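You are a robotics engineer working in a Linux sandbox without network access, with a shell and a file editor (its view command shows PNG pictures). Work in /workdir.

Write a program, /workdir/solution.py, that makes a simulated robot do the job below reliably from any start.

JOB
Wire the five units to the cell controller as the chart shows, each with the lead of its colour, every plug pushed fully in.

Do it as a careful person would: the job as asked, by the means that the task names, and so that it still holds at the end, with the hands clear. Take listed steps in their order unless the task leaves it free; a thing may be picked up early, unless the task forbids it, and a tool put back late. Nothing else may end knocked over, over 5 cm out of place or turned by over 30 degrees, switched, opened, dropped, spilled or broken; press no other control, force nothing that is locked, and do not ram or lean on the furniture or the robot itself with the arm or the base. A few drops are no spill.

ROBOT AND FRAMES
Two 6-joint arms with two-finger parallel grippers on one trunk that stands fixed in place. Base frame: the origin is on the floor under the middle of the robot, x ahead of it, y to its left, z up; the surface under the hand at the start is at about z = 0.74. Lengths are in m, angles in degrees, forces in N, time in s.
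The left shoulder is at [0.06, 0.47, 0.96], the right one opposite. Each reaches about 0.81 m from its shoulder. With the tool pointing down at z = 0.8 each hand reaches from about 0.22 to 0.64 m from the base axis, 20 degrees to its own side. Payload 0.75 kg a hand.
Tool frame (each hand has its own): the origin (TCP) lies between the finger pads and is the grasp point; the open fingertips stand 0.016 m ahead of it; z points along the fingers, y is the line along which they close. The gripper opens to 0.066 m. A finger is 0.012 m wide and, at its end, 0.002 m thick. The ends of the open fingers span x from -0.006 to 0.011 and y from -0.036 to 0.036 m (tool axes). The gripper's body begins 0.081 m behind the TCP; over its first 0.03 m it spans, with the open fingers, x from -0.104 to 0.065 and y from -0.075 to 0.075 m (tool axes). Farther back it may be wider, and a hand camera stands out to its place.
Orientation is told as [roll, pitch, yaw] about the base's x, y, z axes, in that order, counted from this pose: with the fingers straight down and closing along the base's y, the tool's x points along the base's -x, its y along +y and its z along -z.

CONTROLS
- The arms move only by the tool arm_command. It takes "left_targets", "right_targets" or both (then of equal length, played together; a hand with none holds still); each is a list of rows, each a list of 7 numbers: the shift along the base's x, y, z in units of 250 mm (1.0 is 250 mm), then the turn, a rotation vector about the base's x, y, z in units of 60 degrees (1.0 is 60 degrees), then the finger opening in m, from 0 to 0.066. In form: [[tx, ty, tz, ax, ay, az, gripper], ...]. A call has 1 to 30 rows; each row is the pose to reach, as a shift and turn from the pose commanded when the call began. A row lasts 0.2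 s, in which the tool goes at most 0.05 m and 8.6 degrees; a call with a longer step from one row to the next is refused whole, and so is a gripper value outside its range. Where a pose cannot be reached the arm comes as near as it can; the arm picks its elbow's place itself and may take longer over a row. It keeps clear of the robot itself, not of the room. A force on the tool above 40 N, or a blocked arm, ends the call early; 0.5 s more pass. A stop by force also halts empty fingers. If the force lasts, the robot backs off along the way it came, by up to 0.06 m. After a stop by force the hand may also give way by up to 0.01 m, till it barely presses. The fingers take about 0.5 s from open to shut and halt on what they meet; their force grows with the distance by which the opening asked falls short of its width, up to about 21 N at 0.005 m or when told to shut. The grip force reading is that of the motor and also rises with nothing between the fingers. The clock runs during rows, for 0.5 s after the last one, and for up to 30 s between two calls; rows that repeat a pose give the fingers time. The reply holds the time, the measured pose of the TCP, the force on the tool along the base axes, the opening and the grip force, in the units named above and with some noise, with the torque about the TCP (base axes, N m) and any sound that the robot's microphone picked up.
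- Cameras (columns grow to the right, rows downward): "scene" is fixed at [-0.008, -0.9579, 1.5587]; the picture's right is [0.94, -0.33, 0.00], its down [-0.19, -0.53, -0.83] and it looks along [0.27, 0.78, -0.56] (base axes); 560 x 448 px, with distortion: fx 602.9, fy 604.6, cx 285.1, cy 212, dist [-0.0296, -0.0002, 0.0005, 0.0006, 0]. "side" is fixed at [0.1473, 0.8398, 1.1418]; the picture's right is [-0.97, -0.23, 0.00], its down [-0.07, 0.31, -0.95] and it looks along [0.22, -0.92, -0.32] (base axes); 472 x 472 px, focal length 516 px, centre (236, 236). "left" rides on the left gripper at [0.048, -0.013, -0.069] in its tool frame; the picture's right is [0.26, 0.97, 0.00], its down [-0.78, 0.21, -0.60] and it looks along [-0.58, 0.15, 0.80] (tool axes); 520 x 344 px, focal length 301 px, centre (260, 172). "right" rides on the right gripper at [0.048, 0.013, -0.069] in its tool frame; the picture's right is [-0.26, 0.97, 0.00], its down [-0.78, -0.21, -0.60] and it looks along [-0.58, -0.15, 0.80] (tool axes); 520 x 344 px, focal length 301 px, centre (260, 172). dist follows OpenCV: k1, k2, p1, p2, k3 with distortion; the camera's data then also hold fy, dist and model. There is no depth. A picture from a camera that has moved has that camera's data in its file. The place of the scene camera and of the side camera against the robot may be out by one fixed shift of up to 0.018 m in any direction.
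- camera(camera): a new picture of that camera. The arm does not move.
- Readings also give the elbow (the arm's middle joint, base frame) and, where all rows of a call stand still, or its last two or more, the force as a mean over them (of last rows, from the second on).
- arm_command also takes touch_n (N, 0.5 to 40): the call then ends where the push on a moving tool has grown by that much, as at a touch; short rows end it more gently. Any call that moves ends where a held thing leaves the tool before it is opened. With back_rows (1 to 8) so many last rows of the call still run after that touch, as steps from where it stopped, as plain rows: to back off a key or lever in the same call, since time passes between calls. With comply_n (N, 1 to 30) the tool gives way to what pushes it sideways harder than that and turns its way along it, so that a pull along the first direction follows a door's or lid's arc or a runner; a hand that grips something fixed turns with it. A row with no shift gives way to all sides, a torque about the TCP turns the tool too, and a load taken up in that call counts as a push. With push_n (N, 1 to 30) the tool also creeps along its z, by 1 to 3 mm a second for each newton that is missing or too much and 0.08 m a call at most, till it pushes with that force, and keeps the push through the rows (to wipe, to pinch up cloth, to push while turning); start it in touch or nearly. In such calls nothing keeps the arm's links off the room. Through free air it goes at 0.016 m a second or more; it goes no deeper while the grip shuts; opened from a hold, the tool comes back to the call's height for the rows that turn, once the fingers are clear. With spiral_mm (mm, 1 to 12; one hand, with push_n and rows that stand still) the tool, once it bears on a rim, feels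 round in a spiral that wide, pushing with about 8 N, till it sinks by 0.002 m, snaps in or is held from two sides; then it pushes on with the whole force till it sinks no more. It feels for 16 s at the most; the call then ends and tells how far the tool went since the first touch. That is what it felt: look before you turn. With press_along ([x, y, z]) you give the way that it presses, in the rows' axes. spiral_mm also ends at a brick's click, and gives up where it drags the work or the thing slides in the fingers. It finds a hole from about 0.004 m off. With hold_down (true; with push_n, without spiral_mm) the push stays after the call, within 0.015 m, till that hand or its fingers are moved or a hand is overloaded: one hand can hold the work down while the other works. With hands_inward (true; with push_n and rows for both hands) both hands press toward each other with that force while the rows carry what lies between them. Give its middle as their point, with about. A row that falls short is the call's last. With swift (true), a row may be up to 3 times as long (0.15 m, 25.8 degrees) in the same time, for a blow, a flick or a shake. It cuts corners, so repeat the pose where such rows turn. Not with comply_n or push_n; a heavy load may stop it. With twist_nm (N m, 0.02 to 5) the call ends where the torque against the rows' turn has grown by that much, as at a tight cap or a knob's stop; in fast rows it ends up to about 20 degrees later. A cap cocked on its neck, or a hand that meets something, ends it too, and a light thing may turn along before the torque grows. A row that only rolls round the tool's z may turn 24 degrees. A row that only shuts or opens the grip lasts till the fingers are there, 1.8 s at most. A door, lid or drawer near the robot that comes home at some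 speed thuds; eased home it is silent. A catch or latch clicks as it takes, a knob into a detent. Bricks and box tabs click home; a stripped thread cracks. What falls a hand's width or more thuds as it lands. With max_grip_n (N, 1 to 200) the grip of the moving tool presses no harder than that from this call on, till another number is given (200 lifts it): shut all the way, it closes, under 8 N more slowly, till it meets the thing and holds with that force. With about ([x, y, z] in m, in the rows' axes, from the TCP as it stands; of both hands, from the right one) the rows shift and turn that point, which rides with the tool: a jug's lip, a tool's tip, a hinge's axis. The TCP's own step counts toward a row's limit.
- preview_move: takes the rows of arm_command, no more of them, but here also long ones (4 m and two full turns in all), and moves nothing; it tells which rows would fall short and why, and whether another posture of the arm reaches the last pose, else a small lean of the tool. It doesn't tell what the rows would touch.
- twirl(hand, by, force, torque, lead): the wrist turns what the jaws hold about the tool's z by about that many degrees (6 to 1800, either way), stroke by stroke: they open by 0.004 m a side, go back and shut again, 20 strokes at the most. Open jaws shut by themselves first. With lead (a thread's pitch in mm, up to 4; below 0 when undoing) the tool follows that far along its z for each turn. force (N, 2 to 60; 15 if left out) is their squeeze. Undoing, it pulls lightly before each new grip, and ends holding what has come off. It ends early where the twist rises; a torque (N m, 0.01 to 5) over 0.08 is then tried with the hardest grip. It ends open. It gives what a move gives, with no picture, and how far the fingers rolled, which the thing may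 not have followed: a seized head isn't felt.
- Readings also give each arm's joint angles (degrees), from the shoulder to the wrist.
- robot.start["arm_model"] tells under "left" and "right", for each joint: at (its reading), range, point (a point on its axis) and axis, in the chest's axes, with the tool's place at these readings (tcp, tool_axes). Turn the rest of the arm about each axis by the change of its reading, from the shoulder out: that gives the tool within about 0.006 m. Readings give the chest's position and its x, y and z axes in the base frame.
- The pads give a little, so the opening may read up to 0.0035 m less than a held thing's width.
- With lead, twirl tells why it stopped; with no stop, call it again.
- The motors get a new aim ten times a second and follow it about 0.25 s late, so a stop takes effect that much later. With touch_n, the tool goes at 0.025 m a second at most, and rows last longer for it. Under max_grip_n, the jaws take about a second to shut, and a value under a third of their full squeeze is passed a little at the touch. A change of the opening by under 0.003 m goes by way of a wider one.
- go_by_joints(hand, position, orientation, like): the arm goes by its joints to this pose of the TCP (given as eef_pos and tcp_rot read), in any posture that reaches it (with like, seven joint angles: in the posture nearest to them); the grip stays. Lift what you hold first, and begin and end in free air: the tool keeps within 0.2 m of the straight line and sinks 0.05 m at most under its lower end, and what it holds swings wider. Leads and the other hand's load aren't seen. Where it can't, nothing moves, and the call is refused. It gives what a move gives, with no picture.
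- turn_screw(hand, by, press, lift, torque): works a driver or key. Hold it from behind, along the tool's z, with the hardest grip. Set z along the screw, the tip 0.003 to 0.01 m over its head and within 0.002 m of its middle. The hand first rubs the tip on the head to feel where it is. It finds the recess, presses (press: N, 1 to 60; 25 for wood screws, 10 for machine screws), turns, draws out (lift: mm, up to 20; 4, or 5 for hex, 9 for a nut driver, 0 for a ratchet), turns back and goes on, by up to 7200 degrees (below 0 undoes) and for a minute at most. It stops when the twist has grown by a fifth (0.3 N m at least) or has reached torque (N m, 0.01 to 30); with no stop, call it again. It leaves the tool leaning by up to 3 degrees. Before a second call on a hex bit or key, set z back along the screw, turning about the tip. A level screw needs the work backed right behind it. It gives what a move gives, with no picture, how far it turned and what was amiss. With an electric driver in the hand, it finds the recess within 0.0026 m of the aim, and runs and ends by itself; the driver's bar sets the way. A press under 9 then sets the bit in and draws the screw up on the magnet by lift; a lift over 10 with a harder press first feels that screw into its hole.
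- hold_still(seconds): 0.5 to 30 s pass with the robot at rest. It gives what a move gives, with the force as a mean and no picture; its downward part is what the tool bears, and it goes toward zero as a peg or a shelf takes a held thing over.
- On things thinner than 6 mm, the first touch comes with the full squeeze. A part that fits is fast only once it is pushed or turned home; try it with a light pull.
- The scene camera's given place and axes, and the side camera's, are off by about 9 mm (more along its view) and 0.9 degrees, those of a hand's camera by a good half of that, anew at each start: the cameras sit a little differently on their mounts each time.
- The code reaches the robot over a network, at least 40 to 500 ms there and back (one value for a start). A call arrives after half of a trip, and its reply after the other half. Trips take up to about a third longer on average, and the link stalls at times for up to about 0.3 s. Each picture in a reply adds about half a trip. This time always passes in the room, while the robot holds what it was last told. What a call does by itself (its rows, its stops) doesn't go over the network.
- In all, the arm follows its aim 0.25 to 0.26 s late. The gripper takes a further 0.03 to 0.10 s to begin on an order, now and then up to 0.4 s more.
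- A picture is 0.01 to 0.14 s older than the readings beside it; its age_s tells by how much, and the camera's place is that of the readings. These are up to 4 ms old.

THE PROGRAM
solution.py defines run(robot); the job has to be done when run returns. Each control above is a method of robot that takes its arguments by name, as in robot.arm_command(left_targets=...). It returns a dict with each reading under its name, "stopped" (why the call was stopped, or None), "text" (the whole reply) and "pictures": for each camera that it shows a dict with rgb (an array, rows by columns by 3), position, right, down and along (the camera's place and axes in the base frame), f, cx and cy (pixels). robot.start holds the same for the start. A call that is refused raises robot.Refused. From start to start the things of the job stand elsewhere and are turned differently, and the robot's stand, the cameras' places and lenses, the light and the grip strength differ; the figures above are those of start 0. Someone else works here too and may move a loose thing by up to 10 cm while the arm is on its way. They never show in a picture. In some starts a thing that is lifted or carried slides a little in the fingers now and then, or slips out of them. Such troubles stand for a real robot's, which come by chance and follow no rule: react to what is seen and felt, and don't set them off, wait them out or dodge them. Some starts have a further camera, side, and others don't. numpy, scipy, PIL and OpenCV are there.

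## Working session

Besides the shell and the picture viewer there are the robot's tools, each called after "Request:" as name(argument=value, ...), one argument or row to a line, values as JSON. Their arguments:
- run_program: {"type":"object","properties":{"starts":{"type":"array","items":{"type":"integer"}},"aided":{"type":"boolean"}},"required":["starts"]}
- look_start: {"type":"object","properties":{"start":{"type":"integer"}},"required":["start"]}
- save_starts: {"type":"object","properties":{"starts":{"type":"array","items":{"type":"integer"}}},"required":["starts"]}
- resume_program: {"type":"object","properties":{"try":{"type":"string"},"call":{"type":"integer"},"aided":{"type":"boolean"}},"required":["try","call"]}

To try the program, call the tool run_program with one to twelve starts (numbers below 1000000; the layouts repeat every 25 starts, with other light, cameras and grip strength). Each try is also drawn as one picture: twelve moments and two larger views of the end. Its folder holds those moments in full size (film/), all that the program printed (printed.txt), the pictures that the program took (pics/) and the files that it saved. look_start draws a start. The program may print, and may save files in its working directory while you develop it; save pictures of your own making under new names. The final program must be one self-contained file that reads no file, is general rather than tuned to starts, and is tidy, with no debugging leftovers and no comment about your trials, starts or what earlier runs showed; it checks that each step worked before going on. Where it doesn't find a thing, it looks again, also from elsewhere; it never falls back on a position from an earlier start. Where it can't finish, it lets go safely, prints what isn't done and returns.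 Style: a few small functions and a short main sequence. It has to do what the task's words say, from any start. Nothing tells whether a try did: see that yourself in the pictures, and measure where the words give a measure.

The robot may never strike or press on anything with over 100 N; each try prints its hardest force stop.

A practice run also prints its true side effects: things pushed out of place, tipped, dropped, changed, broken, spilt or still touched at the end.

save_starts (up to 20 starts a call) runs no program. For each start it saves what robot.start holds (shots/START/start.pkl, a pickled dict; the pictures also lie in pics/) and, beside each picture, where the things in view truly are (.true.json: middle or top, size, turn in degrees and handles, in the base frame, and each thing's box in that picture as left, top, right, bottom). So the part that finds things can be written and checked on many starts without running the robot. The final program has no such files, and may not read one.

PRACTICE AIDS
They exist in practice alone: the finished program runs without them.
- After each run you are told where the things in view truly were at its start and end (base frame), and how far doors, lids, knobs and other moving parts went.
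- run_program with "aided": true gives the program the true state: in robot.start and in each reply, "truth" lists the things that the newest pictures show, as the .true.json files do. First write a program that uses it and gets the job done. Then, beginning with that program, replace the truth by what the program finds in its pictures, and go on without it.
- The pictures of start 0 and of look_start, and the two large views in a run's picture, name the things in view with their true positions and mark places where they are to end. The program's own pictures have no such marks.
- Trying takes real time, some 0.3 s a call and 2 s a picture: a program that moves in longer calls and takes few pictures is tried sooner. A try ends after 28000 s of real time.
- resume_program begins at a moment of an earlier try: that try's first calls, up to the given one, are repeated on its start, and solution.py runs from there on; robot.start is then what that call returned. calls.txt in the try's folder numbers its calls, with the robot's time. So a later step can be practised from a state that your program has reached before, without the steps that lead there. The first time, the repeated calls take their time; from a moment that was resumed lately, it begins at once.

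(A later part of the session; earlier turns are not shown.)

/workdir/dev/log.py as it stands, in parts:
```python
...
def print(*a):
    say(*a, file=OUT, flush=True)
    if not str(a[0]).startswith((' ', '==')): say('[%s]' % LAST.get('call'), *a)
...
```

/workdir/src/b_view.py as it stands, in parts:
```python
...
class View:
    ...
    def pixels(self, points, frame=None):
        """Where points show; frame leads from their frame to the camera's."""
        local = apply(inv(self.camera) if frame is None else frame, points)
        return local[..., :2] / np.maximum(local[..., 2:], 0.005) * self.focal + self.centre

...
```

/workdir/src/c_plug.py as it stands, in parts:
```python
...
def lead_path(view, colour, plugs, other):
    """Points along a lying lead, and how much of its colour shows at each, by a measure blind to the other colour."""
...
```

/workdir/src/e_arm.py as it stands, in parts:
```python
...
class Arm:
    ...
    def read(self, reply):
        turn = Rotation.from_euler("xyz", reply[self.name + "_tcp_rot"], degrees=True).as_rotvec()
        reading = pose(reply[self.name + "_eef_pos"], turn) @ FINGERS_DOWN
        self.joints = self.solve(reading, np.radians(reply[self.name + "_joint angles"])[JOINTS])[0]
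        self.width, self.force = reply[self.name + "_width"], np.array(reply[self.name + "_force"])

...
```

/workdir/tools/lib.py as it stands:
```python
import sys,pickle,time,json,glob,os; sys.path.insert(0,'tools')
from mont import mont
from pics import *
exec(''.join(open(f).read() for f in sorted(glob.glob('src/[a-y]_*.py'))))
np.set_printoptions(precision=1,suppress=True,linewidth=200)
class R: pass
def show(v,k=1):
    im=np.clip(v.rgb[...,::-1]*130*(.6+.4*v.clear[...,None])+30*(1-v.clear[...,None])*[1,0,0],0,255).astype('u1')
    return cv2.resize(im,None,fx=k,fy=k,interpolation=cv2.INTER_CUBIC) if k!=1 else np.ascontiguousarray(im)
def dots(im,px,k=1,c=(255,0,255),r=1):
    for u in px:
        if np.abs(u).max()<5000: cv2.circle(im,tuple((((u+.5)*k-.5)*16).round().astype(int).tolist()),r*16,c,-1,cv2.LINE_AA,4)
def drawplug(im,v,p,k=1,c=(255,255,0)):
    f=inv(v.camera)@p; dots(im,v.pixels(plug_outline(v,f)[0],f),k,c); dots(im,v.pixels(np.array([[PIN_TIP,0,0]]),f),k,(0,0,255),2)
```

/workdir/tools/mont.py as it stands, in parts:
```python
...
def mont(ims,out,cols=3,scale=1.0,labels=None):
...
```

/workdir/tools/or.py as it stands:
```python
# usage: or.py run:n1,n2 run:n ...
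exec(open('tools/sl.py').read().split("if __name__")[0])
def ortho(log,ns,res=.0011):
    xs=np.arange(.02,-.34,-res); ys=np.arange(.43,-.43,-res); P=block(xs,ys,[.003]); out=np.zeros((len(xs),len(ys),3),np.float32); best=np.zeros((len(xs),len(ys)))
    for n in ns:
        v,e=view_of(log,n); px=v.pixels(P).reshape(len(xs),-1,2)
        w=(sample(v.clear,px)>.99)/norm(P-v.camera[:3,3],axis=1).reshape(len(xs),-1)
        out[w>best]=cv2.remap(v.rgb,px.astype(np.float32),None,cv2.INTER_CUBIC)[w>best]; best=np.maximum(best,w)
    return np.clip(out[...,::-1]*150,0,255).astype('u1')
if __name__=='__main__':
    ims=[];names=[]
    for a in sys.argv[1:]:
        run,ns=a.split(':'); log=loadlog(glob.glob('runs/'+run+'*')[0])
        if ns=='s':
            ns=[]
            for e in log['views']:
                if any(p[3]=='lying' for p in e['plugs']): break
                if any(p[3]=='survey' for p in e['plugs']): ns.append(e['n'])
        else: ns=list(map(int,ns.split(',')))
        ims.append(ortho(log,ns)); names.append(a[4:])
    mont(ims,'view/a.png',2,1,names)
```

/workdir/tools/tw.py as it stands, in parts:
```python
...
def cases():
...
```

```bash
cd /workdir; cat src/f_plan.py; cat tools/tw.py tools/tw4.py; cat dev/log.py dev/short.py
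```

```text
# ---------------------------------------------------------------- planning

SNUG, PINCH, NARROW, OPEN, WIDE = 0.0175, 0.02, 0.026, 0.032, 0.066
PITCHES = np.array([17, 24, 30, 36]) * DEG
ROLLS = np.array([0, 10, -10, 20, -20, 30, -30]) * DEG
STEEP_PITCHES = np.array([-22, -10, 0, 10]) * DEG
EASY_PITCH, TOO_HARD = 24 * DEG, 8
# Down at the table, a hand's camera has to stay so far ahead in the base frame to clear the robot's body.
BODY_FRONT = 0.23
EQUIPMENT = [((0, -0.39, 0), (0.3, 0.37, BOX_TOP)), ((0.012, -0.39, 0), (0.3, 0.37, 0.1))]
CLEAR_OF_PLUG = pose((0.008, 0, -0.035))


def grasp(pitch):
    """The tool's pose in a lying plug's frame, leaning back from the pin by pitch."""
    tool = pose(turn=(0, -pitch, 0)) @ FINGERS_DOWN
    tips = apply(tool, FINGER[[1, 3]])
    return shifted(tool, np.array([0.003 - tips[:, 0].mean(), 0, 0.0018 - PLUG_HALF - tips[:, 2].min()]))


def seat(socket, roll=0.0, depth=PIN_LENGTH):
    """The pose of a plug whose pin is so deep in a socket."""
    return pose(socket_place(socket) + (depth - PIN_TIP, 0, 0), (roll, 0, 0))


def tip_in(socket, plug):
    """Where a plug's tip is from the mouth of a socket: its depth, and its miss to the left and up."""
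    return apply(plug, (PIN_TIP, 0, 0)) - socket_place(socket)


def room_of(socket):
    """The box that a plug in this socket takes up."""
    return socket_place(socket) - (0.045, 0.008, 0.008), socket_place(socket) + 0.008


def hand_points():
    """Points on the open fingers and on the underside of the gripper's body."""
    points = [block(np.linspace(-0.104, 0.065, 5), np.linspace(-0.075, 0.075, 5), [-0.081])]
    for back in np.linspace(0, 0.096, 13):
        xs, ys = (-0.0013 - 0.37 * back, 0.0084 + 0.21 * back), OPEN / 2 + np.array([0, 0.002 + 0.42 * back])
        points.append(block(xs, np.r_[ys, ys.mean(), -ys, -ys.mean()], [0.016 - back]))
    return np.vstack(points)


def clearance(tool, boxes):
    """The least distance of the open hand from these boxes."""
    points = apply(tool, hand_points())
    return min(np.maximum(low - points, points - high).max(1).min() for low, high in boxes)


def pick_cost(arm, plug, pitch, filled):
    tool = plug @ grasp(pitch)
    room = clearance(tool, EQUIPMENT + [room_of(socket) for socket in filled])
    if room < 0.003:
        return np.inf
    behind = BODY_FRONT - arm.in_base(tool @ CLEAR_OF_PLUG @ arm.mount)[0]
    tight = (max(0.007 - room, 0) / 0.003) ** 2 + (max(behind + 0.01, 0) / 0.008) ** 2
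    return arm.strain(tool) + tight + ((pitch - EASY_PITCH) / (15 * DEG)) ** 2


def best_roll(arm, socket, pitch):
    """The easiest roll about the pin for plugging in, as (cost, roll)."""
    return min((arm.strain(seat(socket, roll) @ grasp(pitch)) + (roll / (25 * DEG)) ** 2, roll) for roll in ROLLS)


def aimed(arm, eye, target, above):
    """The tool's pose with its camera at eye (base frame), seeing the target so far above the picture's middle."""
    eye = apply(inv(flat_pose(*arm.state[:4])), np.multiply(eye, (1, arm.side, 1)))
    along = (target - eye) / norm(target - eye)
    down = np.cross(along, (0, 1, 0)) / np.hypot(along[0], along[2])
    turn = Rotation.from_matrix(np.c_[np.cross(down, along), down, along]).as_rotvec()
    return pose(eye, turn) @ pose(turn=(-above, 0, 0)) @ inv(arm.mount)


# ---------------------------------------------------------------- order of work
#
# A carried plug takes its lead over all the leads that it passes, and a plug that
# is taken out from inside another lead's loop hooks that lead. So a lead is only
# wired when no other plug lies between its sockets: those are parked first.

KEEP_OFF, APART, LEEWAY, TABLE_HALF = 0.05, 0.055, 0.02, 0.47
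EASY_SPAN, LONGEST_SPAN, ARM_OVERLAP, STOP_X, MOST_MOVES = 0.36, 0.42, 0.09, -0.17, 5


def lane_cost(plug, socket):
    """How badly a lying plug would be covered by a plug in this socket and by its lead."""
    x, y = plug[0, 3], plug[1, 3] - SOCKETS[socket]
    under_lead = min(max((0.035 - abs(y)) / 0.023, 0), 1) * min(max((x + 0.18) / 0.08, 0), 1)
    under_plug = x - 0.015 * plug[0, 0] > -0.066 and abs(y - 0.015 * plug[1, 0]) < 0.046
    return 2 * under_lead + 6 * under_plug


def overlap(one, other):
    """How far two ranges of y overlap; below zero if they lie apart."""
    return min(max(one), max(other)) - max(min(one), min(other))


def gaps_between(ranges):
    """The stretches of the table that keep off all these ranges of y and have room for a lead."""
    low = -TABLE_HALF
    for start, end in sorted(map(sorted, ranges)) + [(TABLE_HALF + KEEP_OFF, 0)]:
        if start - KEEP_OFF - low > APART - LEEWAY / 2:
            yield low, start - KEEP_OFF
        low = max(low, end + KEEP_OFF)


class Plan:
    """An order of the leads, and the moves that follow from it; middle is the y straight ahead of the robot.

    The methods are given plugs, the lying plug for each empty socket, and moved, the sockets of all moves so far.
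    """

    def __init__(self, wiring, order, middle):
        self.wiring, self.middle = wiring, middle
        self.ends = {colour: sorted((name for name in wiring if wiring[name] == colour), key=SOCKETS.get)
                     for colour in order}

    def places(self, colour, plugs=()):
        """The y of a lead's right and left plug; without lying plugs, that of its sockets."""
        return [plugs[name][1, 3] if name in plugs else SOCKETS[name] for name in self.ends[colour]]

    def waiting(self, plugs):
        return [colour for colour, names in self.ends.items() if any(name in plugs for name in names)]

    def in_lane(self, colour, plug):
        return any(lane_cost(plug, socket) > 1 for socket in self.ends[colour])

    def covers(self, colour, other, plugs):
        """Whether a lead, once wired, would lie on another one that still waits."""
        return (overlap(self.places(colour), self.places(other, plugs)) > LEEWAY - KEEP_OFF
                or any(self.in_lane(colour, plugs[name]) for name in self.ends[other] if name in plugs))

    def parking(self, colour, plugs):
        """Where a lead's plugs can wait, off the other lying leads and off those that are wired before it."""
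        waiting, (right, left) = self.waiting(plugs), self.places(colour, plugs)
        taken = [self.places(other, plugs) for other in waiting if other != colour]
        taken += [self.places(other) for other in waiting[:waiting.index(colour)]]
        sockets, options = self.places(colour), []
        for low, high in gaps_between(taken):
            stays = [-LEEWAY < y - low - APART * end < high - low - APART + LEEWAY
                     for end, y in enumerate((right, left))]
            to_right = right if stays[0] else min(max(sockets[0], low), (left if stays[1] else high) - APART)
            to_left = left if stays[1] else min(max(sockets[1], to_right + APART), high)
            if all(stay or name in plugs for stay, name in zip(stays, self.ends[colour])):
                goals = [to_right, to_left]
                options.append((abs(np.subtract(goals, [sockets, (right, left)])).sum(), goals))
        return min(options, default=(0, [right, left]))[1]

    def step(self, colour, plugs, goals, end):
        """How good it is to move a lead's right (0) or left (1) plug toward its goal now, and to which y it can go."""
        (name, mate), places = np.roll(self.ends[colour], end), self.places(colour, plugs)
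        start, goal, anchor, side = places[end], goals[end], places[1 - end], 2 * end - 1
        way = np.sign(goal - start)
        one_arm = min(way * (self.middle - start), way * (goal - self.middle)) < ARM_OVERLAP
        covers_mate = goal == SOCKETS[name] and mate in plugs and lane_cost(plugs[mate], name) > 1
        if one_arm and APART - LEEWAY < side * (goal - anchor) < EASY_SPAN and not covers_mate:
            return 1 - abs(goal - start), goal
        far_enough = way * max(way * goals[1 - end] + APART, way * self.middle - ARM_OVERLAP / 2)
        limits = [anchor + side * LONGEST_SPAN, far_enough] if way == side else [anchor + side * APART]
        stop = way * min(way * y for y in limits + [goal if one_arm else self.middle + way * ARM_OVERLAP])
        return way * (stop - start), stop

    def next_move(self, plugs, moved):
        """The socket whose plug is moved next, and the y near which it is laid down; None to plug it in."""
        due, *others = self.waiting(plugs)
        begun = [self.wiring[name] for name in moved]
        others = [colour for colour in others if [colour] == begun[-1:]] + [
            colour for colour in others if self.covers(due, colour, plugs)
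            and not (due in begun and overlap(self.places(due, plugs), self.places(colour, plugs)) > 0)]
        for colour in others + [due]:
            goals = self.places(due) if colour == due else self.parking(colour, plugs)
            steps = [(*self.step(colour, plugs, goals, end), name) for end, name in enumerate(self.ends[colour])
                     if name in plugs
                     and (colour == due or goals[end] != plugs[name][1, 3] or self.in_lane(due, plugs[name]))]
            if steps:
                _, y, socket = max(steps)
                return socket, None if y == SOCKETS[socket] or moved.count(socket) >= MOST_MOVES else y

    def effort(self, plugs, moved=(), first=None):
        """The number of moves, from a first one if given; more for each lead carried or wired over waiting plugs."""
        lying, moved, cost = dict(plugs), list(moved), 0
        while lying:
            socket, stop = first or self.next_move(lying, moved)
            first, moved, colour = None, moved + [socket], self.wiring[socket]
            way = lying.pop(socket)[1, 3], SOCKETS[socket] if stop is None else stop
            cost += 1 + np.ptp(way) + sum(min(way) < plug[1, 3] < max(way) for plug in lying.values()) / 2
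            if stop is not None:
                lying[socket] = flat_pose(STOP_X, stop, PLUG_HALF, 0)
                cost += abs(stop) > max(np.abs([*SOCKETS.values()]))
            elif colour not in self.waiting(lying):
                cost += 10 * sum(self.covers(colour, other, lying) for other in self.waiting(lying))
        return cost


def best_plan(wiring, plugs, middle):
    return min((Plan(wiring, order, middle) for order in permutations(COLOURS)), key=lambda plan: plan.effort(plugs))
exec(open('tools/sl.py').read().split("if __name__")[0])
import re
def cases():
    for f in sorted(glob.glob('runs/0[12]*/log.txt')):
        L=[l for l in open(f) if l.lower().lstrip().startswith('twist')]
        if not L: continue
        try: log=loadlog(f[:-8])
        except Exception: continue
        for l in L:
            m=re.match(r"\s*\w+ (\S+) (\d+) \['(\w+)', '(\w+)'\]",l)
            if not m: continue
            n=int(m[2]); leads=[]
            for c,k in ((m[3],0),(m[4],-1)):
                ps=[]
                for e in log['views'][:n]:
                    for p in e['plugs']:
                        if p[0]==c and p[3]=='survey':
                            same=[q for q in ps if norm(q[1][:3,3]-p[1][:3,3])<.02]
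                            if not any(q[2]>p[2] for q in same): ps=[q for q in ps if not any(q is s for s in same)]+[p]
                ps=sorted(sorted(ps,key=lambda p:-p[2])[:2],key=lambda p:p[1][1,3]); leads.append((c,[p[1] for p in (ps if k==0 else ps[::-1])]))
            yield f[5:-8].replace('start',''),float(m[1]),view_of(log,n)[0],leads
if __name__=='__main__':
    D=[]
    for name,t,v,leads in cases():
        paths=[np.array([spot[:3, 3] for spot in (plug, *follow_lead(v, colour, plug, 74)[0])]) - (0, 0, 0.003) for colour, plug in leads]
        D.append(dict(name=name,t=t,n=v.n,leads=leads,paths=paths))
    pickle.dump(D,open('/tmp/tw.pkl','wb')); print(len(D))
    from collections import defaultdict
    T=defaultdict(list)
    for d in D: T[int(d['name'][4:])%25,d['leads'][0][0][:3],d['leads'][1][0][:3]].append('%d(%d,%d)'%(d['t'],*map(len,d['paths'])))
    for k in sorted(T): print(k,*T[k])
exec(open('tools/tw.py').read().rsplit('if __name__',1)[0])
from collections import defaultdict
T=defaultdict(list)
for name,t,v,leads in cases():
    if min(len(l[1]) for l in leads)<2: print('skip',name); continue
    r=twist_of(v,*leads); L=[len(follow_lead(v,c,p,39)[0]) for c,ps in leads for p in ps]
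    T[int(name[4:])%25,leads[0][0][:3],leads[1][0][:3]].append('%s:%d>%d%s'%(name[1:],t,r,'' if min(L)==39 else L))
for k in sorted(T): print(k,*T[k])


# ---- development logging (not part of the final program)
import pickle, time, traceback
np.set_printoptions(precision=1, suppress=True, linewidth=200)
U = np.r_[[1000] * 3, [1 / DEG] * 3]
say = print
OUT = open('log.txt', 'w')
def print(*a):
    say(*a, file=OUT, flush=True)
    if not str(a[0]).startswith((' ', '==')): say('[%s]' % LAST.get('call'), *a)
LOG = {'views': [], 'moves': [], 'events': []}
LAST = {'t': [], 'time': 0}
def six(T): return gap(T, np.eye(4)) * U
def wrap(owner, name, after=None, before=None):
    f = owner[name] if isinstance(owner, dict) else getattr(owner, name)
    def g(*a, **k):
        b = before(*a, **k) if before else None
        r = f(*a, **k)
        if after: after(r, b, *a, **k)
        return r
    owner.__setitem__(name, g) if isinstance(owner, dict) else setattr(owner, name, g)
G = globals()
def _view(v, b, arm):
    v.n = len(LOG['views'])
    LOG['views'].append(dict(n=v.n, arm=arm.name, call=LAST.get('call'), white=arm.white, camera=v.camera, mount=arm.mount, width=arm.width, held=arm.held,
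                             focal=v.focal, centre=v.centre, seen=v.seen, plugs=[], state=arm.state, joints=arm.joints, truth=LAST['t']))
wrap(Arm, 'view', _view)
def _locate(r, b, arm, v, *a):
    LOG['views'][v.n].update(camera=v.camera, seen=v.seen, state=arm.state)
    print(' look', v.n, arm.name[0], 'call', LAST.get('call'), 'seen', len(v.seen), 'corr', gap(arm.tool(), arm.tool(b)) * U, 'w %.1f' % (arm.width * 1000))
wrap(Arm, 'locate', _locate, lambda arm, *a: arm.state.copy())
def _track(r, b, view, colour, guess, doubt, *a):
    kind = 'lying' if doubt is LYING_DOUBT else 'held' if doubt is HELD_DOUBT else 'seated'
    LOG['views'][view.n]['plugs'].append((colour, r[0], r[1], kind, guess))
    t = sorted((t for t in LAST['t'] if t['name'] == colour + ' plug'), key=lambda t: norm(np.array(t['centre'][:2]) - LAST['bench'][:2] - r[0][:2, 3]))
    print('   ' + kind, colour, six(r[0]), 'tip', apply(r[0], (PIN_TIP, 0, 0)) * 1000, '%.2f' % r[1], 'd', six(inv(guess) @ r[0]), *([t[0]['centre'], t[0]['yaw'], t[0]['tilt']] if t else []))
def _tl(r, b, view, colour, guess, reach):
    LAST['quiet'] = False; _track(r, b, view, colour, guess, LYING_DOUBT)
wrap(G, 'track_plug', lambda *a: None if LAST.get('quiet') else _track(*a))
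wrap(G, 'track_lying', _tl, lambda *a: LAST.update(quiet=True))
wrap(G, 'twist_of', lambda r, b, v, *a: print('TWIST' if abs(r) > 1 else ' twist', r, v.n, [x[0] for x in a]))
wrap(G, 'best_plan', lambda r, b, *a: print('== order', list(r.ends)))
wrap(G, 'next_job', lambda r, b, cell: print('== job', r[1], r[2], 'loose', *['%s(%d %d %d)' % (i.colour[:3], *six(i.plug)[[0, 1, 5]]) for i in cell.loose]))
wrap(G, 'check_sockets', lambda r, b, cell: print('CHECKED', cell.not_home(), cell.empty(), {k: round(float(v) * 1000, 1) for k, v in cell.depths.items()}))
def _lying(r, b, view, colour, least):
    LAST['quiet'] = False
    LOG['views'][view.n]['plugs'] += [(colour, p, s, 'survey', None) for p, s in r]
    if r: print('   survey', colour, *['(%d %d %d) %.2f' % (*six(p)[[0, 1, 5]], s) for p, s in r])
wrap(G, 'lying_plugs', _lying, lambda *a: LAST.update(quiet=True))
def _move(r, b, arm, *goals, **k):
    print('     move', arm.name[0], '' if r else 'STOPPED', k.get('push', ''), gap(arm.tool(), goals[-1]) * U, 'q', (arm.joints[2:] / DEG).round(), 'F', arm.force)
    LOG['moves'].append(dict(arm=arm.name, q0=b[0], slack0=b[1], q=arm.joints, cmd=arm.solve(arm.command, arm.joints)[0], goal=arm.joints_for(goals[-1], arm.joints)[0], k=k, ok=r, F=arm.force, T=LAST['T'], n=len(goals)))
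wrap(Arm, 'move', _move, lambda arm, *a, **k: (arm.joints, arm.slack))
def _read(r, b, arm, reply):
    LAST['T'] = reply[arm.name + '_ft_torque']; LAST['bench'] = arm.state[:2]; LAST['time'] = reply['t']
    if reply.get('stopped'): print('STOP', reply['stopped'])
    for k in reply:
        if 'sound' in k or 'heard' in k: print(' SOUND', k, reply[k]) if reply[k] == 'snap' else print('SOUND', reply[k])
wrap(Arm, 'read', _read)
def _grip(r, b, arm, o, f=''): print('     grip', o, f, 'w %.1f' % (arm.width * 1000))
wrap(Arm, 'grip', _grip)
def _say(name):
    def b(*a, **k):
        print('==', name, 't=%.0f' % LAST['time'], 'call', LAST.get('call'), *[x.name if isinstance(x, Arm) else (x.colour, six(x.plug)[[0, 1, 5]].round().tolist()) if isinstance(x, Loose) else six(x) if isinstance(x, np.ndarray) and x.shape == (4, 4) else round(x / DEG) if isinstance(x, float) else x for x in a if not isinstance(x, (Cell, np.ndarray)) or np.shape(x) == (4, 4)])
    if name in G: wrap(G, name, None, b)
for _n in ('pick', 'plug_in', 'set_down', 'next_job', 'enter', 'push_home', 'recover', 'push_again', 'check_sockets', 'put_aside', 'read_chart', 'pull_back', 'draw_out', 'first_fit', 'find_links'): _say(_n)
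_tb = recover
def recover(cell):
    print('   ' + traceback.format_exc()[-600:].replace('\n', '\n   ')); _tb(cell)
_run = run
def run(robot):
    LAST['call'] = 0
    class Spy:
        start = robot.start; Refused = robot.Refused
        def __getattr__(self, name):
            def f(**k):
                r = getattr(robot, name)(**k); LAST['call'] += 1
                if name == 'camera':
                    LAST['t'] = r.get('truth') or []
                    if r.get('heard'): print('SOUND in camera', r['heard'])
                return r
            return f
    t0 = time.time()
    try: _run(Spy())
    finally:
        pickle.dump(LOG, open('log.pkl', 'wb')); OUT.close(); say('sim s', round(LAST['time']), 'calls', LAST['call'], 'real s', round(time.time() - t0), 'cpu', round(time.process_time()))
_wire_all = wire_all
class Enough(Exception): pass
def best_plan(*a): raise Enough
def wire_all(cell):
    try: _wire_all(cell)
    except Enough: pass
    if LAST.get('linked'):
        for y in (0.25, 0.08, -0.08, -0.25):
            look_over(cell, -0.22, y)
        print('LOOSE', *['%s(%d %d %d)' % (i.colour[:3], *six(i.plug)[[0, 1, 5]]) for i in cell.loose])
wrap(G, 'find_links', lambda r, b, cell: LAST.update(linked=bool(cell.untwists)))
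```

```bash
cd /workdir; ls runs | tr '\n' ' '; echo; cat tools/hi.py; cat tools/sl.py | head -60; time python tools/tw4.py
```

```text
003_start0 004_start0 005_start0 005_start1 005_start2 006_start0 007_start0 008_start0 009_start0 010_start0 011_start1 011_start11 011_start16 011_start17 011_start2 011_start20 011_start23 011_start5 012_start16 012_start17 012_start20 012_start5 013_start0 013_start16 013_start20 013_start5 014_start0 014_start16 014_start20 014_start5 015_start0 015_start15 015_start5 015_start6 016_start101 016_start102 016_start103 016_start108 016_start110 016_start111 016_start112 016_start117 017_start102 017_start108 017_start112 017_start117 017_start118 017_start121 017_start122 017_start123 018_start127 018_start128 018_start129 018_start132 018_start133 018_start134 018_start138 018_start139 018_start141 018_start144 018_start145 018_start149 019_start123 019_start127 019_start128 019_start129 019_start133 019_start138 019_start139 019_start149 020_start123 020_start127 020_start128 020_start129 020_start133 020_start138 020_start139 020_start149 021_start127 021_start129 021_start138 021_start149 022_start151 022_start152 022_start153 022_start154 022_start160 022_start161 022_start162 022_start163 022_start164 022_start167 022_start173 022_start174 023_start175 023_start177 023_start179 023_start180 023_start181 023_start182 023_start183 023_start184 023_start187 023_start190 023_start191 023_start193 024_start204 024_start208 024_start209 024_start210 024_start215 024_start217 024_start218 024_start219 024_start220 024_start221 024_start222 024_start224 025_start229 025_start243 025_start247 025_start249 026_start225 026_start227 026_start232 026_start233 026_start234 026_start235 026_start236 026_start237 026_start238 026_start240 026_start246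 026_start248 
# usage: hi.py run [from to]: the high views as plans, one per job
exec(open('tools/or.py').read().split("if __name__=='__main__':\n    ims")[0].replace("'__main__'","'x'"))
log=loadlog('runs/'+sys.argv[1]); a,b=(list(map(int,sys.argv[2:4]))+[0,9999])[:2] if len(sys.argv)>2 else (0,9999)
groups=[[]]
for e in log['views']:
    if e['camera'][2,3]>.3 and a<=e['call']<=b: groups[-1].append(e['n'])
    elif groups[-1]: groups.append([])
groups=[g for g in groups if g and g[0]>8][:18]
mont([ortho(log,g,.0016) for g in groups],'view/a.png',3,1,['%d c%d'%(g[0],log['views'][g[0]]['call']) for g in groups])
# usage: sl.py run  n1 n2 a-b ... [-c] (crop) 
exec(open('tools/lib.py').read())
def loadlog(run):
    log=pickle.load(open(run+'/log.pkl','rb')); log['run']=run; return log
def view_of(log,n):
    e=log['views'][n]; fs=sorted(glob.glob(f"{log['run']}/pics/*_{e['arm']}.png"),key=lambda f:int(os.path.basename(f).split('_')[0])); f=[fs[-1-sum(x['arm']==e['arm'] for x in log['views'][n+1:])]]
    v=View(dict(rgb=cv2.imread(f[0])[...,::-1],f=e['focal'],cx=e['centre'][0]+.5,cy=e['centre'][1]+.5),e['white']); v.camera=e['camera']; v.seen=e['seen']; v.n=n
    hide_fingers(v,e['mount'],e['width']); return v,e
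if __name__=='__main__':
    run=glob.glob('runs/'+sys.argv[1]+'*')[0] if not os.path.isdir('runs/'+sys.argv[1]) else 'runs/'+sys.argv[1]
    log=loadlog(run); ns=[]; crop='-c' in sys.argv; raw='-r' in sys.argv
    for a in sys.argv[2:]:
        if a[0]!='-': p=a.split('-'); ns+=list(range(int(p[0]),min(int(p[-1])+1,len(log['views']))))
    ims=[]
    for n in ns:
        v,e=view_of(log,n); k=2 if crop else 1
        v.clear[:]=1; im=show(v,k)
        if not raw:
            m=equipment_marks(list(SOCKETS),v.camera[:3,3])[0][:,:3]; dots(im,v.pixels(m[::2]),k)
            for c,p,f,*_ in e["plugs"]: drawplug(im,v,p,k)
        ims.append(im[:480,360:680] if crop else im)
    mont(ims,'view/a.png',min(len(ims),6 if crop else 3),1,ns)
(0, 'bla', 'yel') 23_175:-2>-2 26_225:-2>-2
(0, 'blu', 'red') 23_175:0>0 26_225:0>0[39, 32, 39, 39]
(0, 'red', 'bla') 23_175:0>0 26_225:0>0
(0, 'yel', 'gre') 23_175:0>0 26_225:0>0
(1, 'bla', 'yel') 22_151:1>1
(1, 'blu', 'red') 22_151:0>0
(1, 'red', 'bla') 22_151:0>0
(1, 'yel', 'gre') 22_151:0>0
(2, 'bla', 'yel') 20_127:0>0 21_127:0>0 22_152:0>0[39, 39, 39, 17] 23_177:0>0 26_227:0>0
(2, 'blu', 'red') 20_127:2>2 21_127:2>2 22_152:2>2 23_177:2>2 26_227:2>2
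(2, 'red', 'bla') 20_127:2>2 21_127:2>2 22_152:2>2 23_177:2>2 26_227:2>2
(2, 'yel', 'gre') 20_127:0>0[39, 39, 39, 23] 21_127:0>0[39, 39, 39, 23] 22_152:0>0[39, 39, 39, 16] 23_177:0>0 26_227:0>0
(3, 'blu', 'red') 20_128:0>0 22_153:0>0
(3, 'red', 'bla') 20_128:0>0 22_153:0>0[39, 21, 39, 39]
(4, 'bla', 'yel') 20_129:0>0 21_129:0>0 22_154:0>0[39, 30, 39, 39] 23_179:0>0 24_204:0>0 25_229:0>0
(4, 'blu', 'red') 20_129:-2>-2 21_129:-2>-2 22_154:-1>-2[38, 39, 39, 39] 23_179:-1>-2[38, 39, 39, 39] 24_204:-2>-2[38, 39, 39, 39] 25_229:-2>-2[38, 39, 39, 39]
(4, 'red', 'bla') 20_129:0>0 21_129:0>0 22_154:0>0 23_179:0>0 24_204:0>0 25_229:0>0
(4, 'yel', 'gre') 20_129:-2>-2 21_129:-2>-2 22_154:-2>-2 23_179:-2>-2 24_204:-2>-2 25_229:0>-2
(5, 'bla', 'yel') 23_180:0>0
(5, 'blu', 'red') 23_180:0>0
(5, 'red', 'bla') 23_180:0>0
(5, 'yel', 'gre') 23_180:0>0
(6, 'blu', 'red') 23_181:0>0
(6, 'red', 'bla') 23_181:0>0
(6, 'yel', 'gre') 23_181:0>0
(7, 'bla', 'yel') 23_182:0>0[39, 39, 39, 17] 26_232:0>0
(7, 'blu', 'red') 23_182:0>0 26_232:0>0
(7, 'red', 'bla') 23_182:0>0 26_232:0>0
(7, 'yel', 'gre') 23_182:0>0 26_232:0>0[39, 39, 27, 39]
(8, 'bla', 'yel') 20_133:0>0 23_183:0>0 24_208:0>0 26_233:0>0
(8, 'blu', 'red') 20_133:0>0[39, 21, 39, 39] 23_183:0>0[39, 18, 39, 39] 24_208:0>0 26_233:0>0
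(8, 'red', 'bla') 20_133:0>0 23_183:0>0 24_208:0>0 26_233:0>0
(8, 'yel', 'gre') 20_133:0>0 23_183:0>0 24_208:0>0 26_233:0>0
(9, 'bla', 'yel') 23_184:-2>0 24_209:0>0 26_234:0>0
(9, 'blu', 'red') 23_184:-2>-2 24_209:-2>-2 26_234:-2>-2
(9, 'red', 'bla') 23_184:0>0[39, 39, 39, 17] 24_209:0>0 26_234:0>0[39, 20, 39, 37]
(9, 'yel', 'gre') 23_184:0>0 24_209:0>0 26_234:0>0
(10, 'bla', 'yel') 22_160:0>0 24_210:0>0 26_235:0>0
(10, 'blu', 'red') 22_160:0>0 24_210:-1>-1[39, 39, 39, 38] 26_235:0>0
(10, 'red', 'bla') 22_160:0>0 24_210:0>0 26_235:0>0
(11, 'bla', 'yel') 22_161:0>0 26_236:0>0
(11, 'blu', 'red') 22_161:-1>-1
(11, 'red', 'bla') 22_161:0>0[39, 39, 39, 22] 26_236:0>0
(11, 'yel', 'gre') 22_161:0>0 26_236:0>0
(12, 'bla', 'yel') 22_162:2>2 23_187:2>2 26_237:2>2
(12, 'red', 'bla') 22_162:0>0 23_187:0>0[39, 39, 39, 36] 26_237:0>0
(12, 'yel', 'gre') 22_162:0>0 23_187:0>0 26_237:0>0
(13, 'bla', 'yel') 20_138:0>0 21_138:0>0 22_163:0>0 26_238:0>0
(13, 'blu', 'red') 20_138:2>2 21_138:2>2 22_163:2>2 26_238:2>2
(13, 'red', 'bla') 20_138:0>0[39, 16, 39, 39] 21_138:0>0[39, 15, 39, 39] 22_163:0>0[39, 20, 39, 39] 26_238:0>0[39, 22, 39, 39]
(13, 'yel', 'gre') 20_138:0>0[39, 39, 39, 19] 21_138:0>0[39, 39, 39, 19] 22_163:0>0[39, 39, 39, 23] 26_238:0>0
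(14, 'bla', 'yel') 20_139:0>0 22_164:0>0
(14, 'blu', 'red') 20_139:0>0 22_164:0>0
(14, 'red', 'bla') 20_139:0>0 22_164:0>0[39, 39, 39, 21]
(14, 'yel', 'gre') 20_139:0>0[39, 39, 39, 25] 22_164:0>0
(15, 'bla', 'yel') 23_190:0>0 24_215:0>0 26_240:0>0[39, 39, 39, 26]
(15, 'blu', 'red') 23_190:0>0 24_215:0>0 26_240:0>0
(15, 'red', 'bla') 23_190:-2>-2 24_215:-2>-2 26_240:-2>-2
(15, 'yel', 'gre') 23_190:0>0 24_215:0>0 26_240:0>0
(16, 'bla', 'yel') 23_191:0>0
(16, 'blu', 'red') 23_191:0>0
(16, 'red', 'bla') 23_191:0>0
(16, 'yel', 'gre') 23_191:0>0
(17, 'bla', 'yel') 22_167:0>1 24_217:1>1
(17, 'blu', 'red') 22_167:2>2 24_217:2>2
(17, 'red', 'bla') 22_167:0>0 24_217:0>0
(17, 'yel', 'gre') 22_167:0>0 24_217:0>0
(18, 'bla', 'yel') 23_193:0>0[39, 39, 0, 39] 24_218:-1>-1 25_243:-1>-1
(18, 'blu', 'red') 23_193:-2>-2 24_218:-2>-2 25_243:-2>-2
(18, 'red', 'bla') 23_193:0>0 24_218:0>0[39, 32, 39, 39] 25_243:0>0
(19, 'bla', 'yel') 24_219:2>2
(19, 'blu', 'red') 24_219:0>0
(19, 'red', 'bla') 24_219:0>0[39, 39, 39, 29]
(19, 'yel', 'gre') 24_219:0>0
(20, 'bla', 'yel') 24_220:0>0
(20, 'blu', 'red') 24_220:0>0
(20, 'red', 'bla') 24_220:0>0
(20, 'yel', 'gre') 24_220:0>0
(21, 'bla', 'yel') 24_221:0>0 26_246:0>0
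(21, 'yel', 'gre') 24_221:0>0 26_246:0>0
(22, 'bla', 'yel') 24_222:0>0 25_247:0>0
(22, 'blu', 'red') 24_222:-2>-2 25_247:-2>-2
(22, 'red', 'bla') 24_222:0>0 25_247:0>0
(22, 'yel', 'gre') 24_222:0>0 25_247:0>0
(23, 'blu', 'red') 20_123:0>0 22_173:0>0 26_248:0>0
(23, 'yel', 'gre') 20_123:0>0 22_173:0>0 26_248:0>0
(24, 'bla', 'yel') 20_149:0>0 21_149:0>0 22_174:0>0 24_224:0>0 25_249:0>0
(24, 'blu', 'red') 20_149:-3>-2 21_149:-2>-2 22_174:-2>-2 24_224:-2>-2 25_249:-2>-2
(24, 'red', 'bla') 20_149:0>0 21_149:0>0[39, 39, 39, 24] 22_174:0>0[39, 19, 39, 39] 24_224:0>0 25_249:0>0[39, 15, 39, 39]
(24, 'yel', 'gre') 20_149:1>1 21_149:1>1 22_174:-1>1 24_224:1>1 25_249:1>1
real	0m31.480s
user	0m31.294s
sys	0m0.532s
```

```bash
cd /workdir; cat tools/or.py | head -40; cat tools/jobs.py; python tools/jobs.py 023_183 024_208 026_233 2>&1 | cut -c1-1500
```

```text
# usage: or.py run:n1,n2 run:n ...
exec(open('tools/sl.py').read().split("if __name__")[0])
def ortho(log,ns,res=.0011):
    xs=np.arange(.02,-.34,-res); ys=np.arange(.43,-.43,-res); P=block(xs,ys,[.003]); out=np.zeros((len(xs),len(ys),3),np.float32); best=np.zeros((len(xs),len(ys)))
    for n in ns:
        v,e=view_of(log,n); px=v.pixels(P).reshape(len(xs),-1,2)
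        w=(sample(v.clear,px)>.99)/norm(P-v.camera[:3,3],axis=1).reshape(len(xs),-1)
        out[w>best]=cv2.remap(v.rgb,px.astype(np.float32),None,cv2.INTER_CUBIC)[w>best]; best=np.maximum(best,w)
    return np.clip(out[...,::-1]*150,0,255).astype('u1')
if __name__=='__main__':
    ims=[];names=[]
    for a in sys.argv[1:]:
        run,ns=a.split(':'); log=loadlog(glob.glob('runs/'+run+'*')[0])
        if ns=='s':
            ns=[]
            for e in log['views']:
                if any(p[3]=='lying' for p in e['plugs']): break
                if any(p[3]=='survey' for p in e['plugs']): ns.append(e['n'])
        else: ns=list(map(int,ns.split(',')))
        ims.append(ortho(log,ns)); names.append(a[4:])
    mont(ims,'view/a.png',2,1,names)
import sys,re
for r in sys.argv[1:]:
    out=[]
    for l in open('runs/'+r.replace('_','_start')+'/log.txt'):
        if l.startswith('== order'): out.append('ORDER '+' '.join(re.findall(r"'(\w\w\w)",l)))
        elif l.startswith('TWIST'): out.append(l.strip())
        elif l.startswith('== job'):
            m=re.match(r'== job (.*?) (None|[-\d.e]+) ',l); job=m[1]+('' if m[2]=='None' else '@%d'%(float(m[2])*1000))
        elif l.startswith('== pick'):
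            m=re.search(r"call (\d+) (\w)\w+ \('(\w\w\w)\w*', \[(.*?), (.*?),",l); out.append('c%s %s %s(%d,%d)>%s'%(m[1],m[2],m[3],float(m[4]),float(m[5]),job))
        elif l.startswith('== set_down'):
            v=re.search(r'\[(.*?)\]',l)[1].split(); out[-1]+='=(%d,%d)'%(float(v[0]),float(v[1]))
        elif l.startswith('Trying'): out.append('!'+l[14:].strip()[4:])
        elif l.startswith('SOUND'): out.append(l.strip())
    print(r,' | '.join(out),'\n')
023_183 ORDER gre bla blu red yel | c40 r gre(-57,-284)>LAMP | c72 r yel(-32,-104)>IN@2000 | !her lead was caught with the yellow plug | c97 r yel(-35,-90)>IN@2000 | !her lead was caught with the yellow plug | c124 r yel(-29,-101)>IN@2000 | !her lead was caught with the yellow plug | !yellow plug had to be moved by its lead | c163 r gre(-135,-203)>OUT@3000 | c196 l bla(-63,17)>HORN@-84=(-210,-43) | c221 r yel(-56,-38)>STOP@-38=(-130,-24) | c243 l bla(-24,71)>OUT@1000 | c281 r bla(-201,-40)>HORN | !her lead was caught with the black plug | c303 l bla(-199,-13)>HORN | !black plug is not where it was | c334 l red(-117,132)>24 V | c391 l yel(-132,-22)>STOP@84 | !yellow plug lies the other way round | c423 l yel(-133,-21)>STOP@84 | !yellow plug hangs nose down | c457 l yel(-134,-21)>STOP@84 | !yellow plug hangs nose down | !yellow lead is out of reach | c519 l yel(-134,-20)>STOP@84 | !yellow plug lies the other way round | c551 l yel(-135,-20)>STOP@84=(-190,71) | c577 r bla(-200,-20)>HORN | c606 r yel(-165,-159)>IN@2000 | !her lead was caught with the yellow plug | c629 r yel(-154,-148)>IN@2000 | c662 l blu(-125,256)>DOOR@15=(-190,1) | c684 l blu(-87,310)>IN@1000 | !blue plug could not be gripped | c698 l blu(-87,310)>IN@1000 | c735 l blu(-183,2)>DOOR=(-210,-28) | c756 r blu(-208,-31)>DOOR | c786 l red(-114,202)>SUPPLY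 | c816 l yel(-170,51)>STOP 

024_208 ORDER gre bla blu red yel | c42 r gre(-57,-284)>LAMP | c73 r yel(-32,-104)>IN@2000=(-190,-62) | c96 r gre(-49,-210)>OUT@3000 | c137 l bla(-62,16)>HORN@-92=(-150,-106) | c162 r yel(-58,-39)>STOP@84=(-210,85) | c185 l bla(-23,71)>OUT@1000 | c217 r bla(-146,-106)>HORN | c247 l red(-117,131)>24 V | c280 l yel(-183,-26)>STOP@84=(-110,85) | c302 r yel(-120,-64)>IN@2000 | !yellow plug could not be gripped | c319 r yel(-119,-68)>IN@2000 | c377 l blu(-125,256)>DOOR@15=(-210,1) | c399 l blu(-87,310)>IN@1000 | c430 r blu(-207,-1)>DOOR | c462 l red(-113,202)>SUPPLY | c493 l yel(-103,105)>STOP 

026_233 ORDER red gre bla yel blu | c44 l bla(-27,77)>OUT@1000=(-170,63) | c67 l blu(-98,321)>IN@1000=(-90,411) | c90 l blu(-125,256)>DOOR@356=(-90,356) | c111 l red(-116,132)>24 V | c141 l red(-114,202)>SUPPLY | c173 r yel(-56,-38)>STOP=(-210,32) | c196 l yel(-211,32)>STOP | c237 r yel(-31,-104)>IN@2000=(-210,33) | c262 l yel(-210,33)>IN@2000=(-90,157) | c284 r gre(-92,-214)>LAMP | c317 l gre(-133,-27)>OUT@3000=(-210,-61) | c341 r gre(-217,-65)>OUT@3000 | c374 l bla(-63,17)>HORN@-80=(-210,-66) | c395 l bla(-151,65)>OUT@1000=(-210,-11) | !black plug did not go into OUT 1 | c423 l bla(-198,-14)>OUT@1000 | c457 r bla(-147,-48)>HORN | !yellow lead is out of reach | c494 r yel(-104,-64)>IN@2000 | !yellow plug hangs nose down | c499 r yel(-108,-69)>IN@2000 | !yellow plug could not be gripped | !yellow lead is out of reach | !yellow lead is out of reach | c537 r yel(-92,-47)>IN@2000 | !yellow plug is not where it was | c548 l blu(-88,357)>DOOR@14=(-210,70) | c572 l blu(-78,405)>IN@1000=(-130,153) | c595 l blu(-205,71)>DOOR@14=(-210,0) | c616 l blu(-127,153)>IN@1000 | c645 r blu(-210,-2)>DOOR | c676 r yel(-96,-67)>IN@2000 | !yellow plug hangs nose down | c680 r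 yel(-103,-74)>IN@2000=(-150,-38) | SOUND pop | c726 r gre(-57,-66)>OUT@3000 | c756 l yel(-126,-43)>IN@2000 | !yellow plug is not where it was | c764 r yel(-136,-63)>IN@2000 | !yellow plug is not where it was | !yellow lead is out of reach | c775 r yel(-134,-66)>IN@2000 | !yellow plug is not where it was | !oose plug was found
```

```bash
cd /workdir; python tools/hi.py 026_start233 0 700; echo ok
```

```text
ok
```

View /workdir/view/a.png

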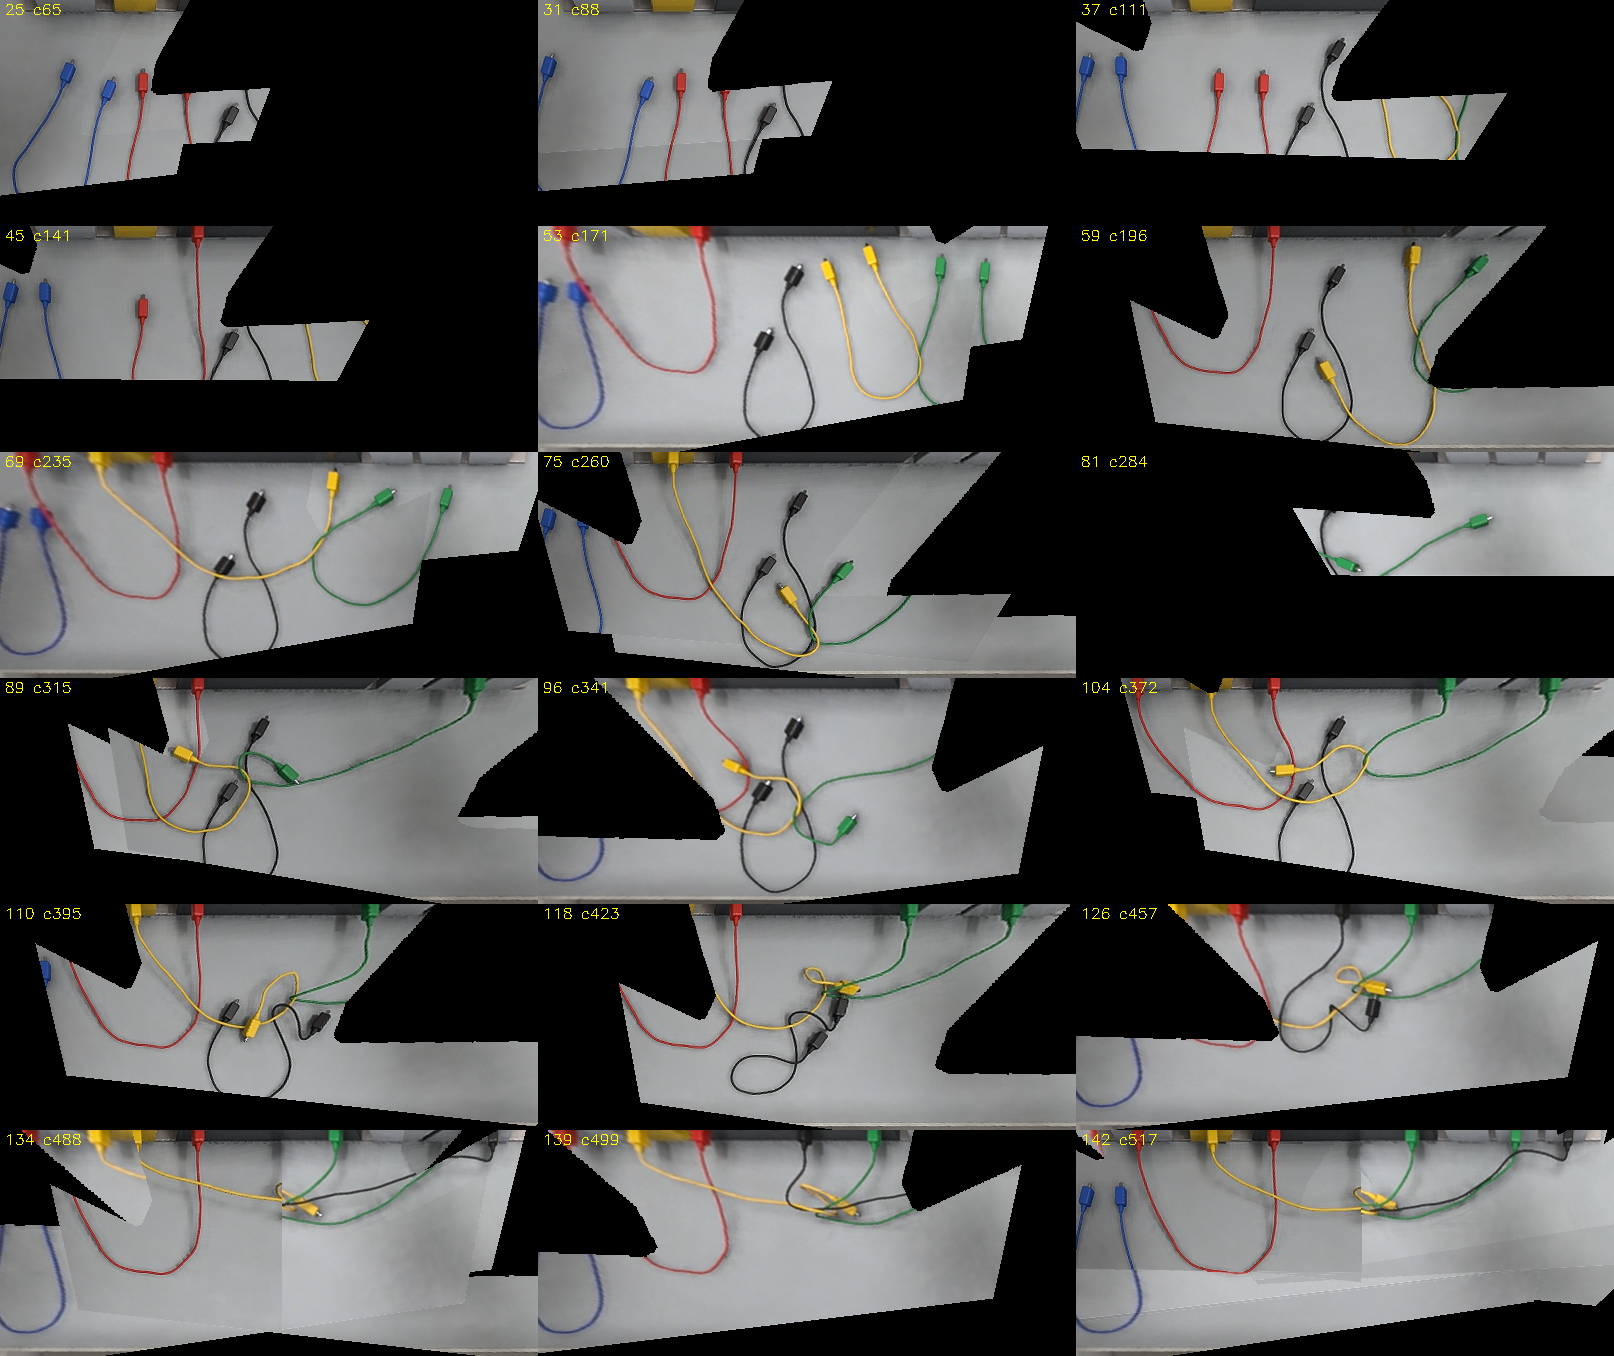

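```bash
cd /workdir; cat > tools/tw5.py <<'E'
exec(open('tools/tw.py').read().rsplit('if __name__',1)[0])
np.set_printoptions(precision=2,suppress=True,linewidth=250)
ims=[];names=[]
for name,t,v,leads in cases():
    if min(len(l[1]) for l in leads)<2: continue
    one, other = (lead_path(v, *lead, mate[0]) for lead, mate in permutations(leads))
    X=[]
    for i, j in zip(*np.nonzero(norm(one[0][:-1, None] - other[0][:-1], axis=2) < 0.005)):
        (a, b), (c, d) = one[0][i:i + 2], other[0][j:j + 2]
        turn = np.cross(b - a, d - c)[2]
        shares = np.cross(c - a, [d - c, b - a])[:, 2] / (turn + 1e-15)
        if shares.min() >= 0 and shares.max() < 1: X.append((i,j,np.sign(turn)))
    near=KDTree(other[0]).query(one[0])[0]
    st=label(near<.005)[0]
    for s in range(1,st.max()+1):
        xs=[x for x in X if st[x[0]]==s]
        if len(xs)!=1 and near[st==s].min()<.0035:
            idx=np.nonzero(st==s)[0]; jj=KDTree(other[0]).query(one[0][idx])[1]
            print(name,int(name[4:])%25,leads[0][0],leads[1][0],'n',len(xs),'len',len(idx),'min %.1f'%(near[st==s].min()*1000),[(x[0]-idx[0],x[2]) for x in xs], 'lowest %.2f %.2f'%(one[1][idx].min(),other[1][jj].min()))
            if int(name[4:])%25 in (8,5):
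                print('   ',one[1][idx][::2]);print('   ',other[1][jj][::2])
                c=v.pixels(one[0][idx].mean(0)).astype(int); im=np.clip(v.rgb[max(c[1]-30,0):c[1]+30,max(c[0]-30,0):c[0]+30,::-1]*150,0,255).astype('u1')
                ims.append(cv2.resize(im,(360,360),interpolation=cv2.INTER_CUBIC)); names.append(name)
mont(ims,'view/a.png',4,1,names)
E
python tools/tw5.py
```

```text
020_133 8 yellow green n 2 len 38 min 0.2 [(np.int64(13), np.float64(-1.0)), (np.int64(26), np.float64(1.0))] lowest 0.72 0.12
    [1.02 1.04 0.89 0.74 0.78 1.01 1.08 1.15 1.2  1.15 1.17 1.18 1.15 1.09 1.07 0.93 0.81 0.77 0.91]
    [1.11 1.08 0.79 0.48 0.23 0.35 0.47 0.62 0.73 0.79 0.79 0.73 0.64 0.59 0.42 0.21 0.12 0.28 0.63]
020_138 13 black yellow n 2 len 32 min 0.6 [(np.int64(18), np.float64(-1.0)), (np.int64(19), np.float64(1.0))] lowest 0.68 0.95
021_138 13 black yellow n 2 len 31 min 0.2 [(np.int64(17), np.float64(-1.0)), (np.int64(18), np.float64(1.0))] lowest 0.68 1.05
021_149 24 yellow green n 0 len 32 min 2.1 [] lowest 0.86 -0.37
022_163 13 black yellow n 2 len 34 min 0.1 [(np.int64(15), np.float64(-1.0)), (np.int64(24), np.float64(1.0))] lowest 0.68 1.02
022_167 17 black yellow n 0 len 35 min 0.1 [] lowest 0.68 0.92
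023_180 5 yellow green n 2 len 33 min 0.0 [(np.int64(19), np.float64(-1.0)), (np.int64(23), np.float64(1.0))] lowest 1.00 -0.01
    [1.   1.09 1.08 1.06 1.04 1.08 1.12 1.14 1.1  1.12 1.15 1.11 1.09 1.12 1.07 1.1  1.03]
    [ 1.05  0.74  0.55  0.16  0.    0.06  0.3   0.59  0.65  0.72  0.62  0.45  0.21 -0.01  0.06  0.25  0.73]
023_183 8 yellow green n 2 len 38 min 0.2 [(np.int64(9), np.float64(-1.0)), (np.int64(27), np.float64(1.0))] lowest 0.70 0.08
    [1.04 1.03 0.86 0.78 0.83 1.   1.06 1.14 1.12 1.14 1.14 1.17 1.17 1.1  1.07 0.98 0.82 0.7  0.83]
    [1.09 1.02 0.82 0.37 0.09 0.35 0.54 0.73 0.81 0.83 0.77 0.71 0.62 0.55 0.48 0.25 0.08 0.17 0.51]
023_184 9 black yellow n 3 len 61 min 0.0 [(np.int64(25), np.float64(1.0)), (np.int64(26), np.float64(-1.0)), (np.int64(27), np.float64(1.0))] lowest 0.68 0.25
023_193 18 black yellow n 0 len 7 min 2.4 [] lowest 0.68 0.05
024_208 8 yellow green n 2 len 38 min 0.3 [(np.int64(11), np.float64(-1.0)), (np.int64(25), np.float64(1.0))] lowest 0.72 0.08
    [1.11 1.04 0.83 0.72 0.8  1.01 1.1  1.18 1.24 1.22 1.23 1.19 1.14 1.1  1.08 0.98 0.8  0.78 0.93]
    [1.07 0.82 0.53 0.28 0.31 0.43 0.52 0.61 0.67 0.71 0.68 0.64 0.59 0.53 0.4  0.14 0.11 0.44 0.63]
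024_210 10 blue red n 0 len 8 min 0.9 [] lowest 1.03 0.92
024_217 17 black yellow n 0 len 41 min 0.5 [] lowest 0.68 0.92
026_233 8 yellow green n 2 len 38 min 0.2 [(np.int64(10), np.float64(-1.0)), (np.int64(27), np.float64(1.0))] lowest 0.77 0.13
    [1.   1.03 0.85 0.78 0.85 1.01 1.1  1.18 1.2  1.19 1.17 1.18 1.17 1.14 1.1  1.01 0.88 0.78 0.87]
    [1.05 0.94 0.59 0.4  0.22 0.33 0.47 0.55 0.62 0.68 0.63 0.55 0.55 0.51 0.46 0.26 0.13 0.45 0.63]
026_238 13 black yellow n 0 len 26 min 0.6 [] lowest 0.68 0.99
```

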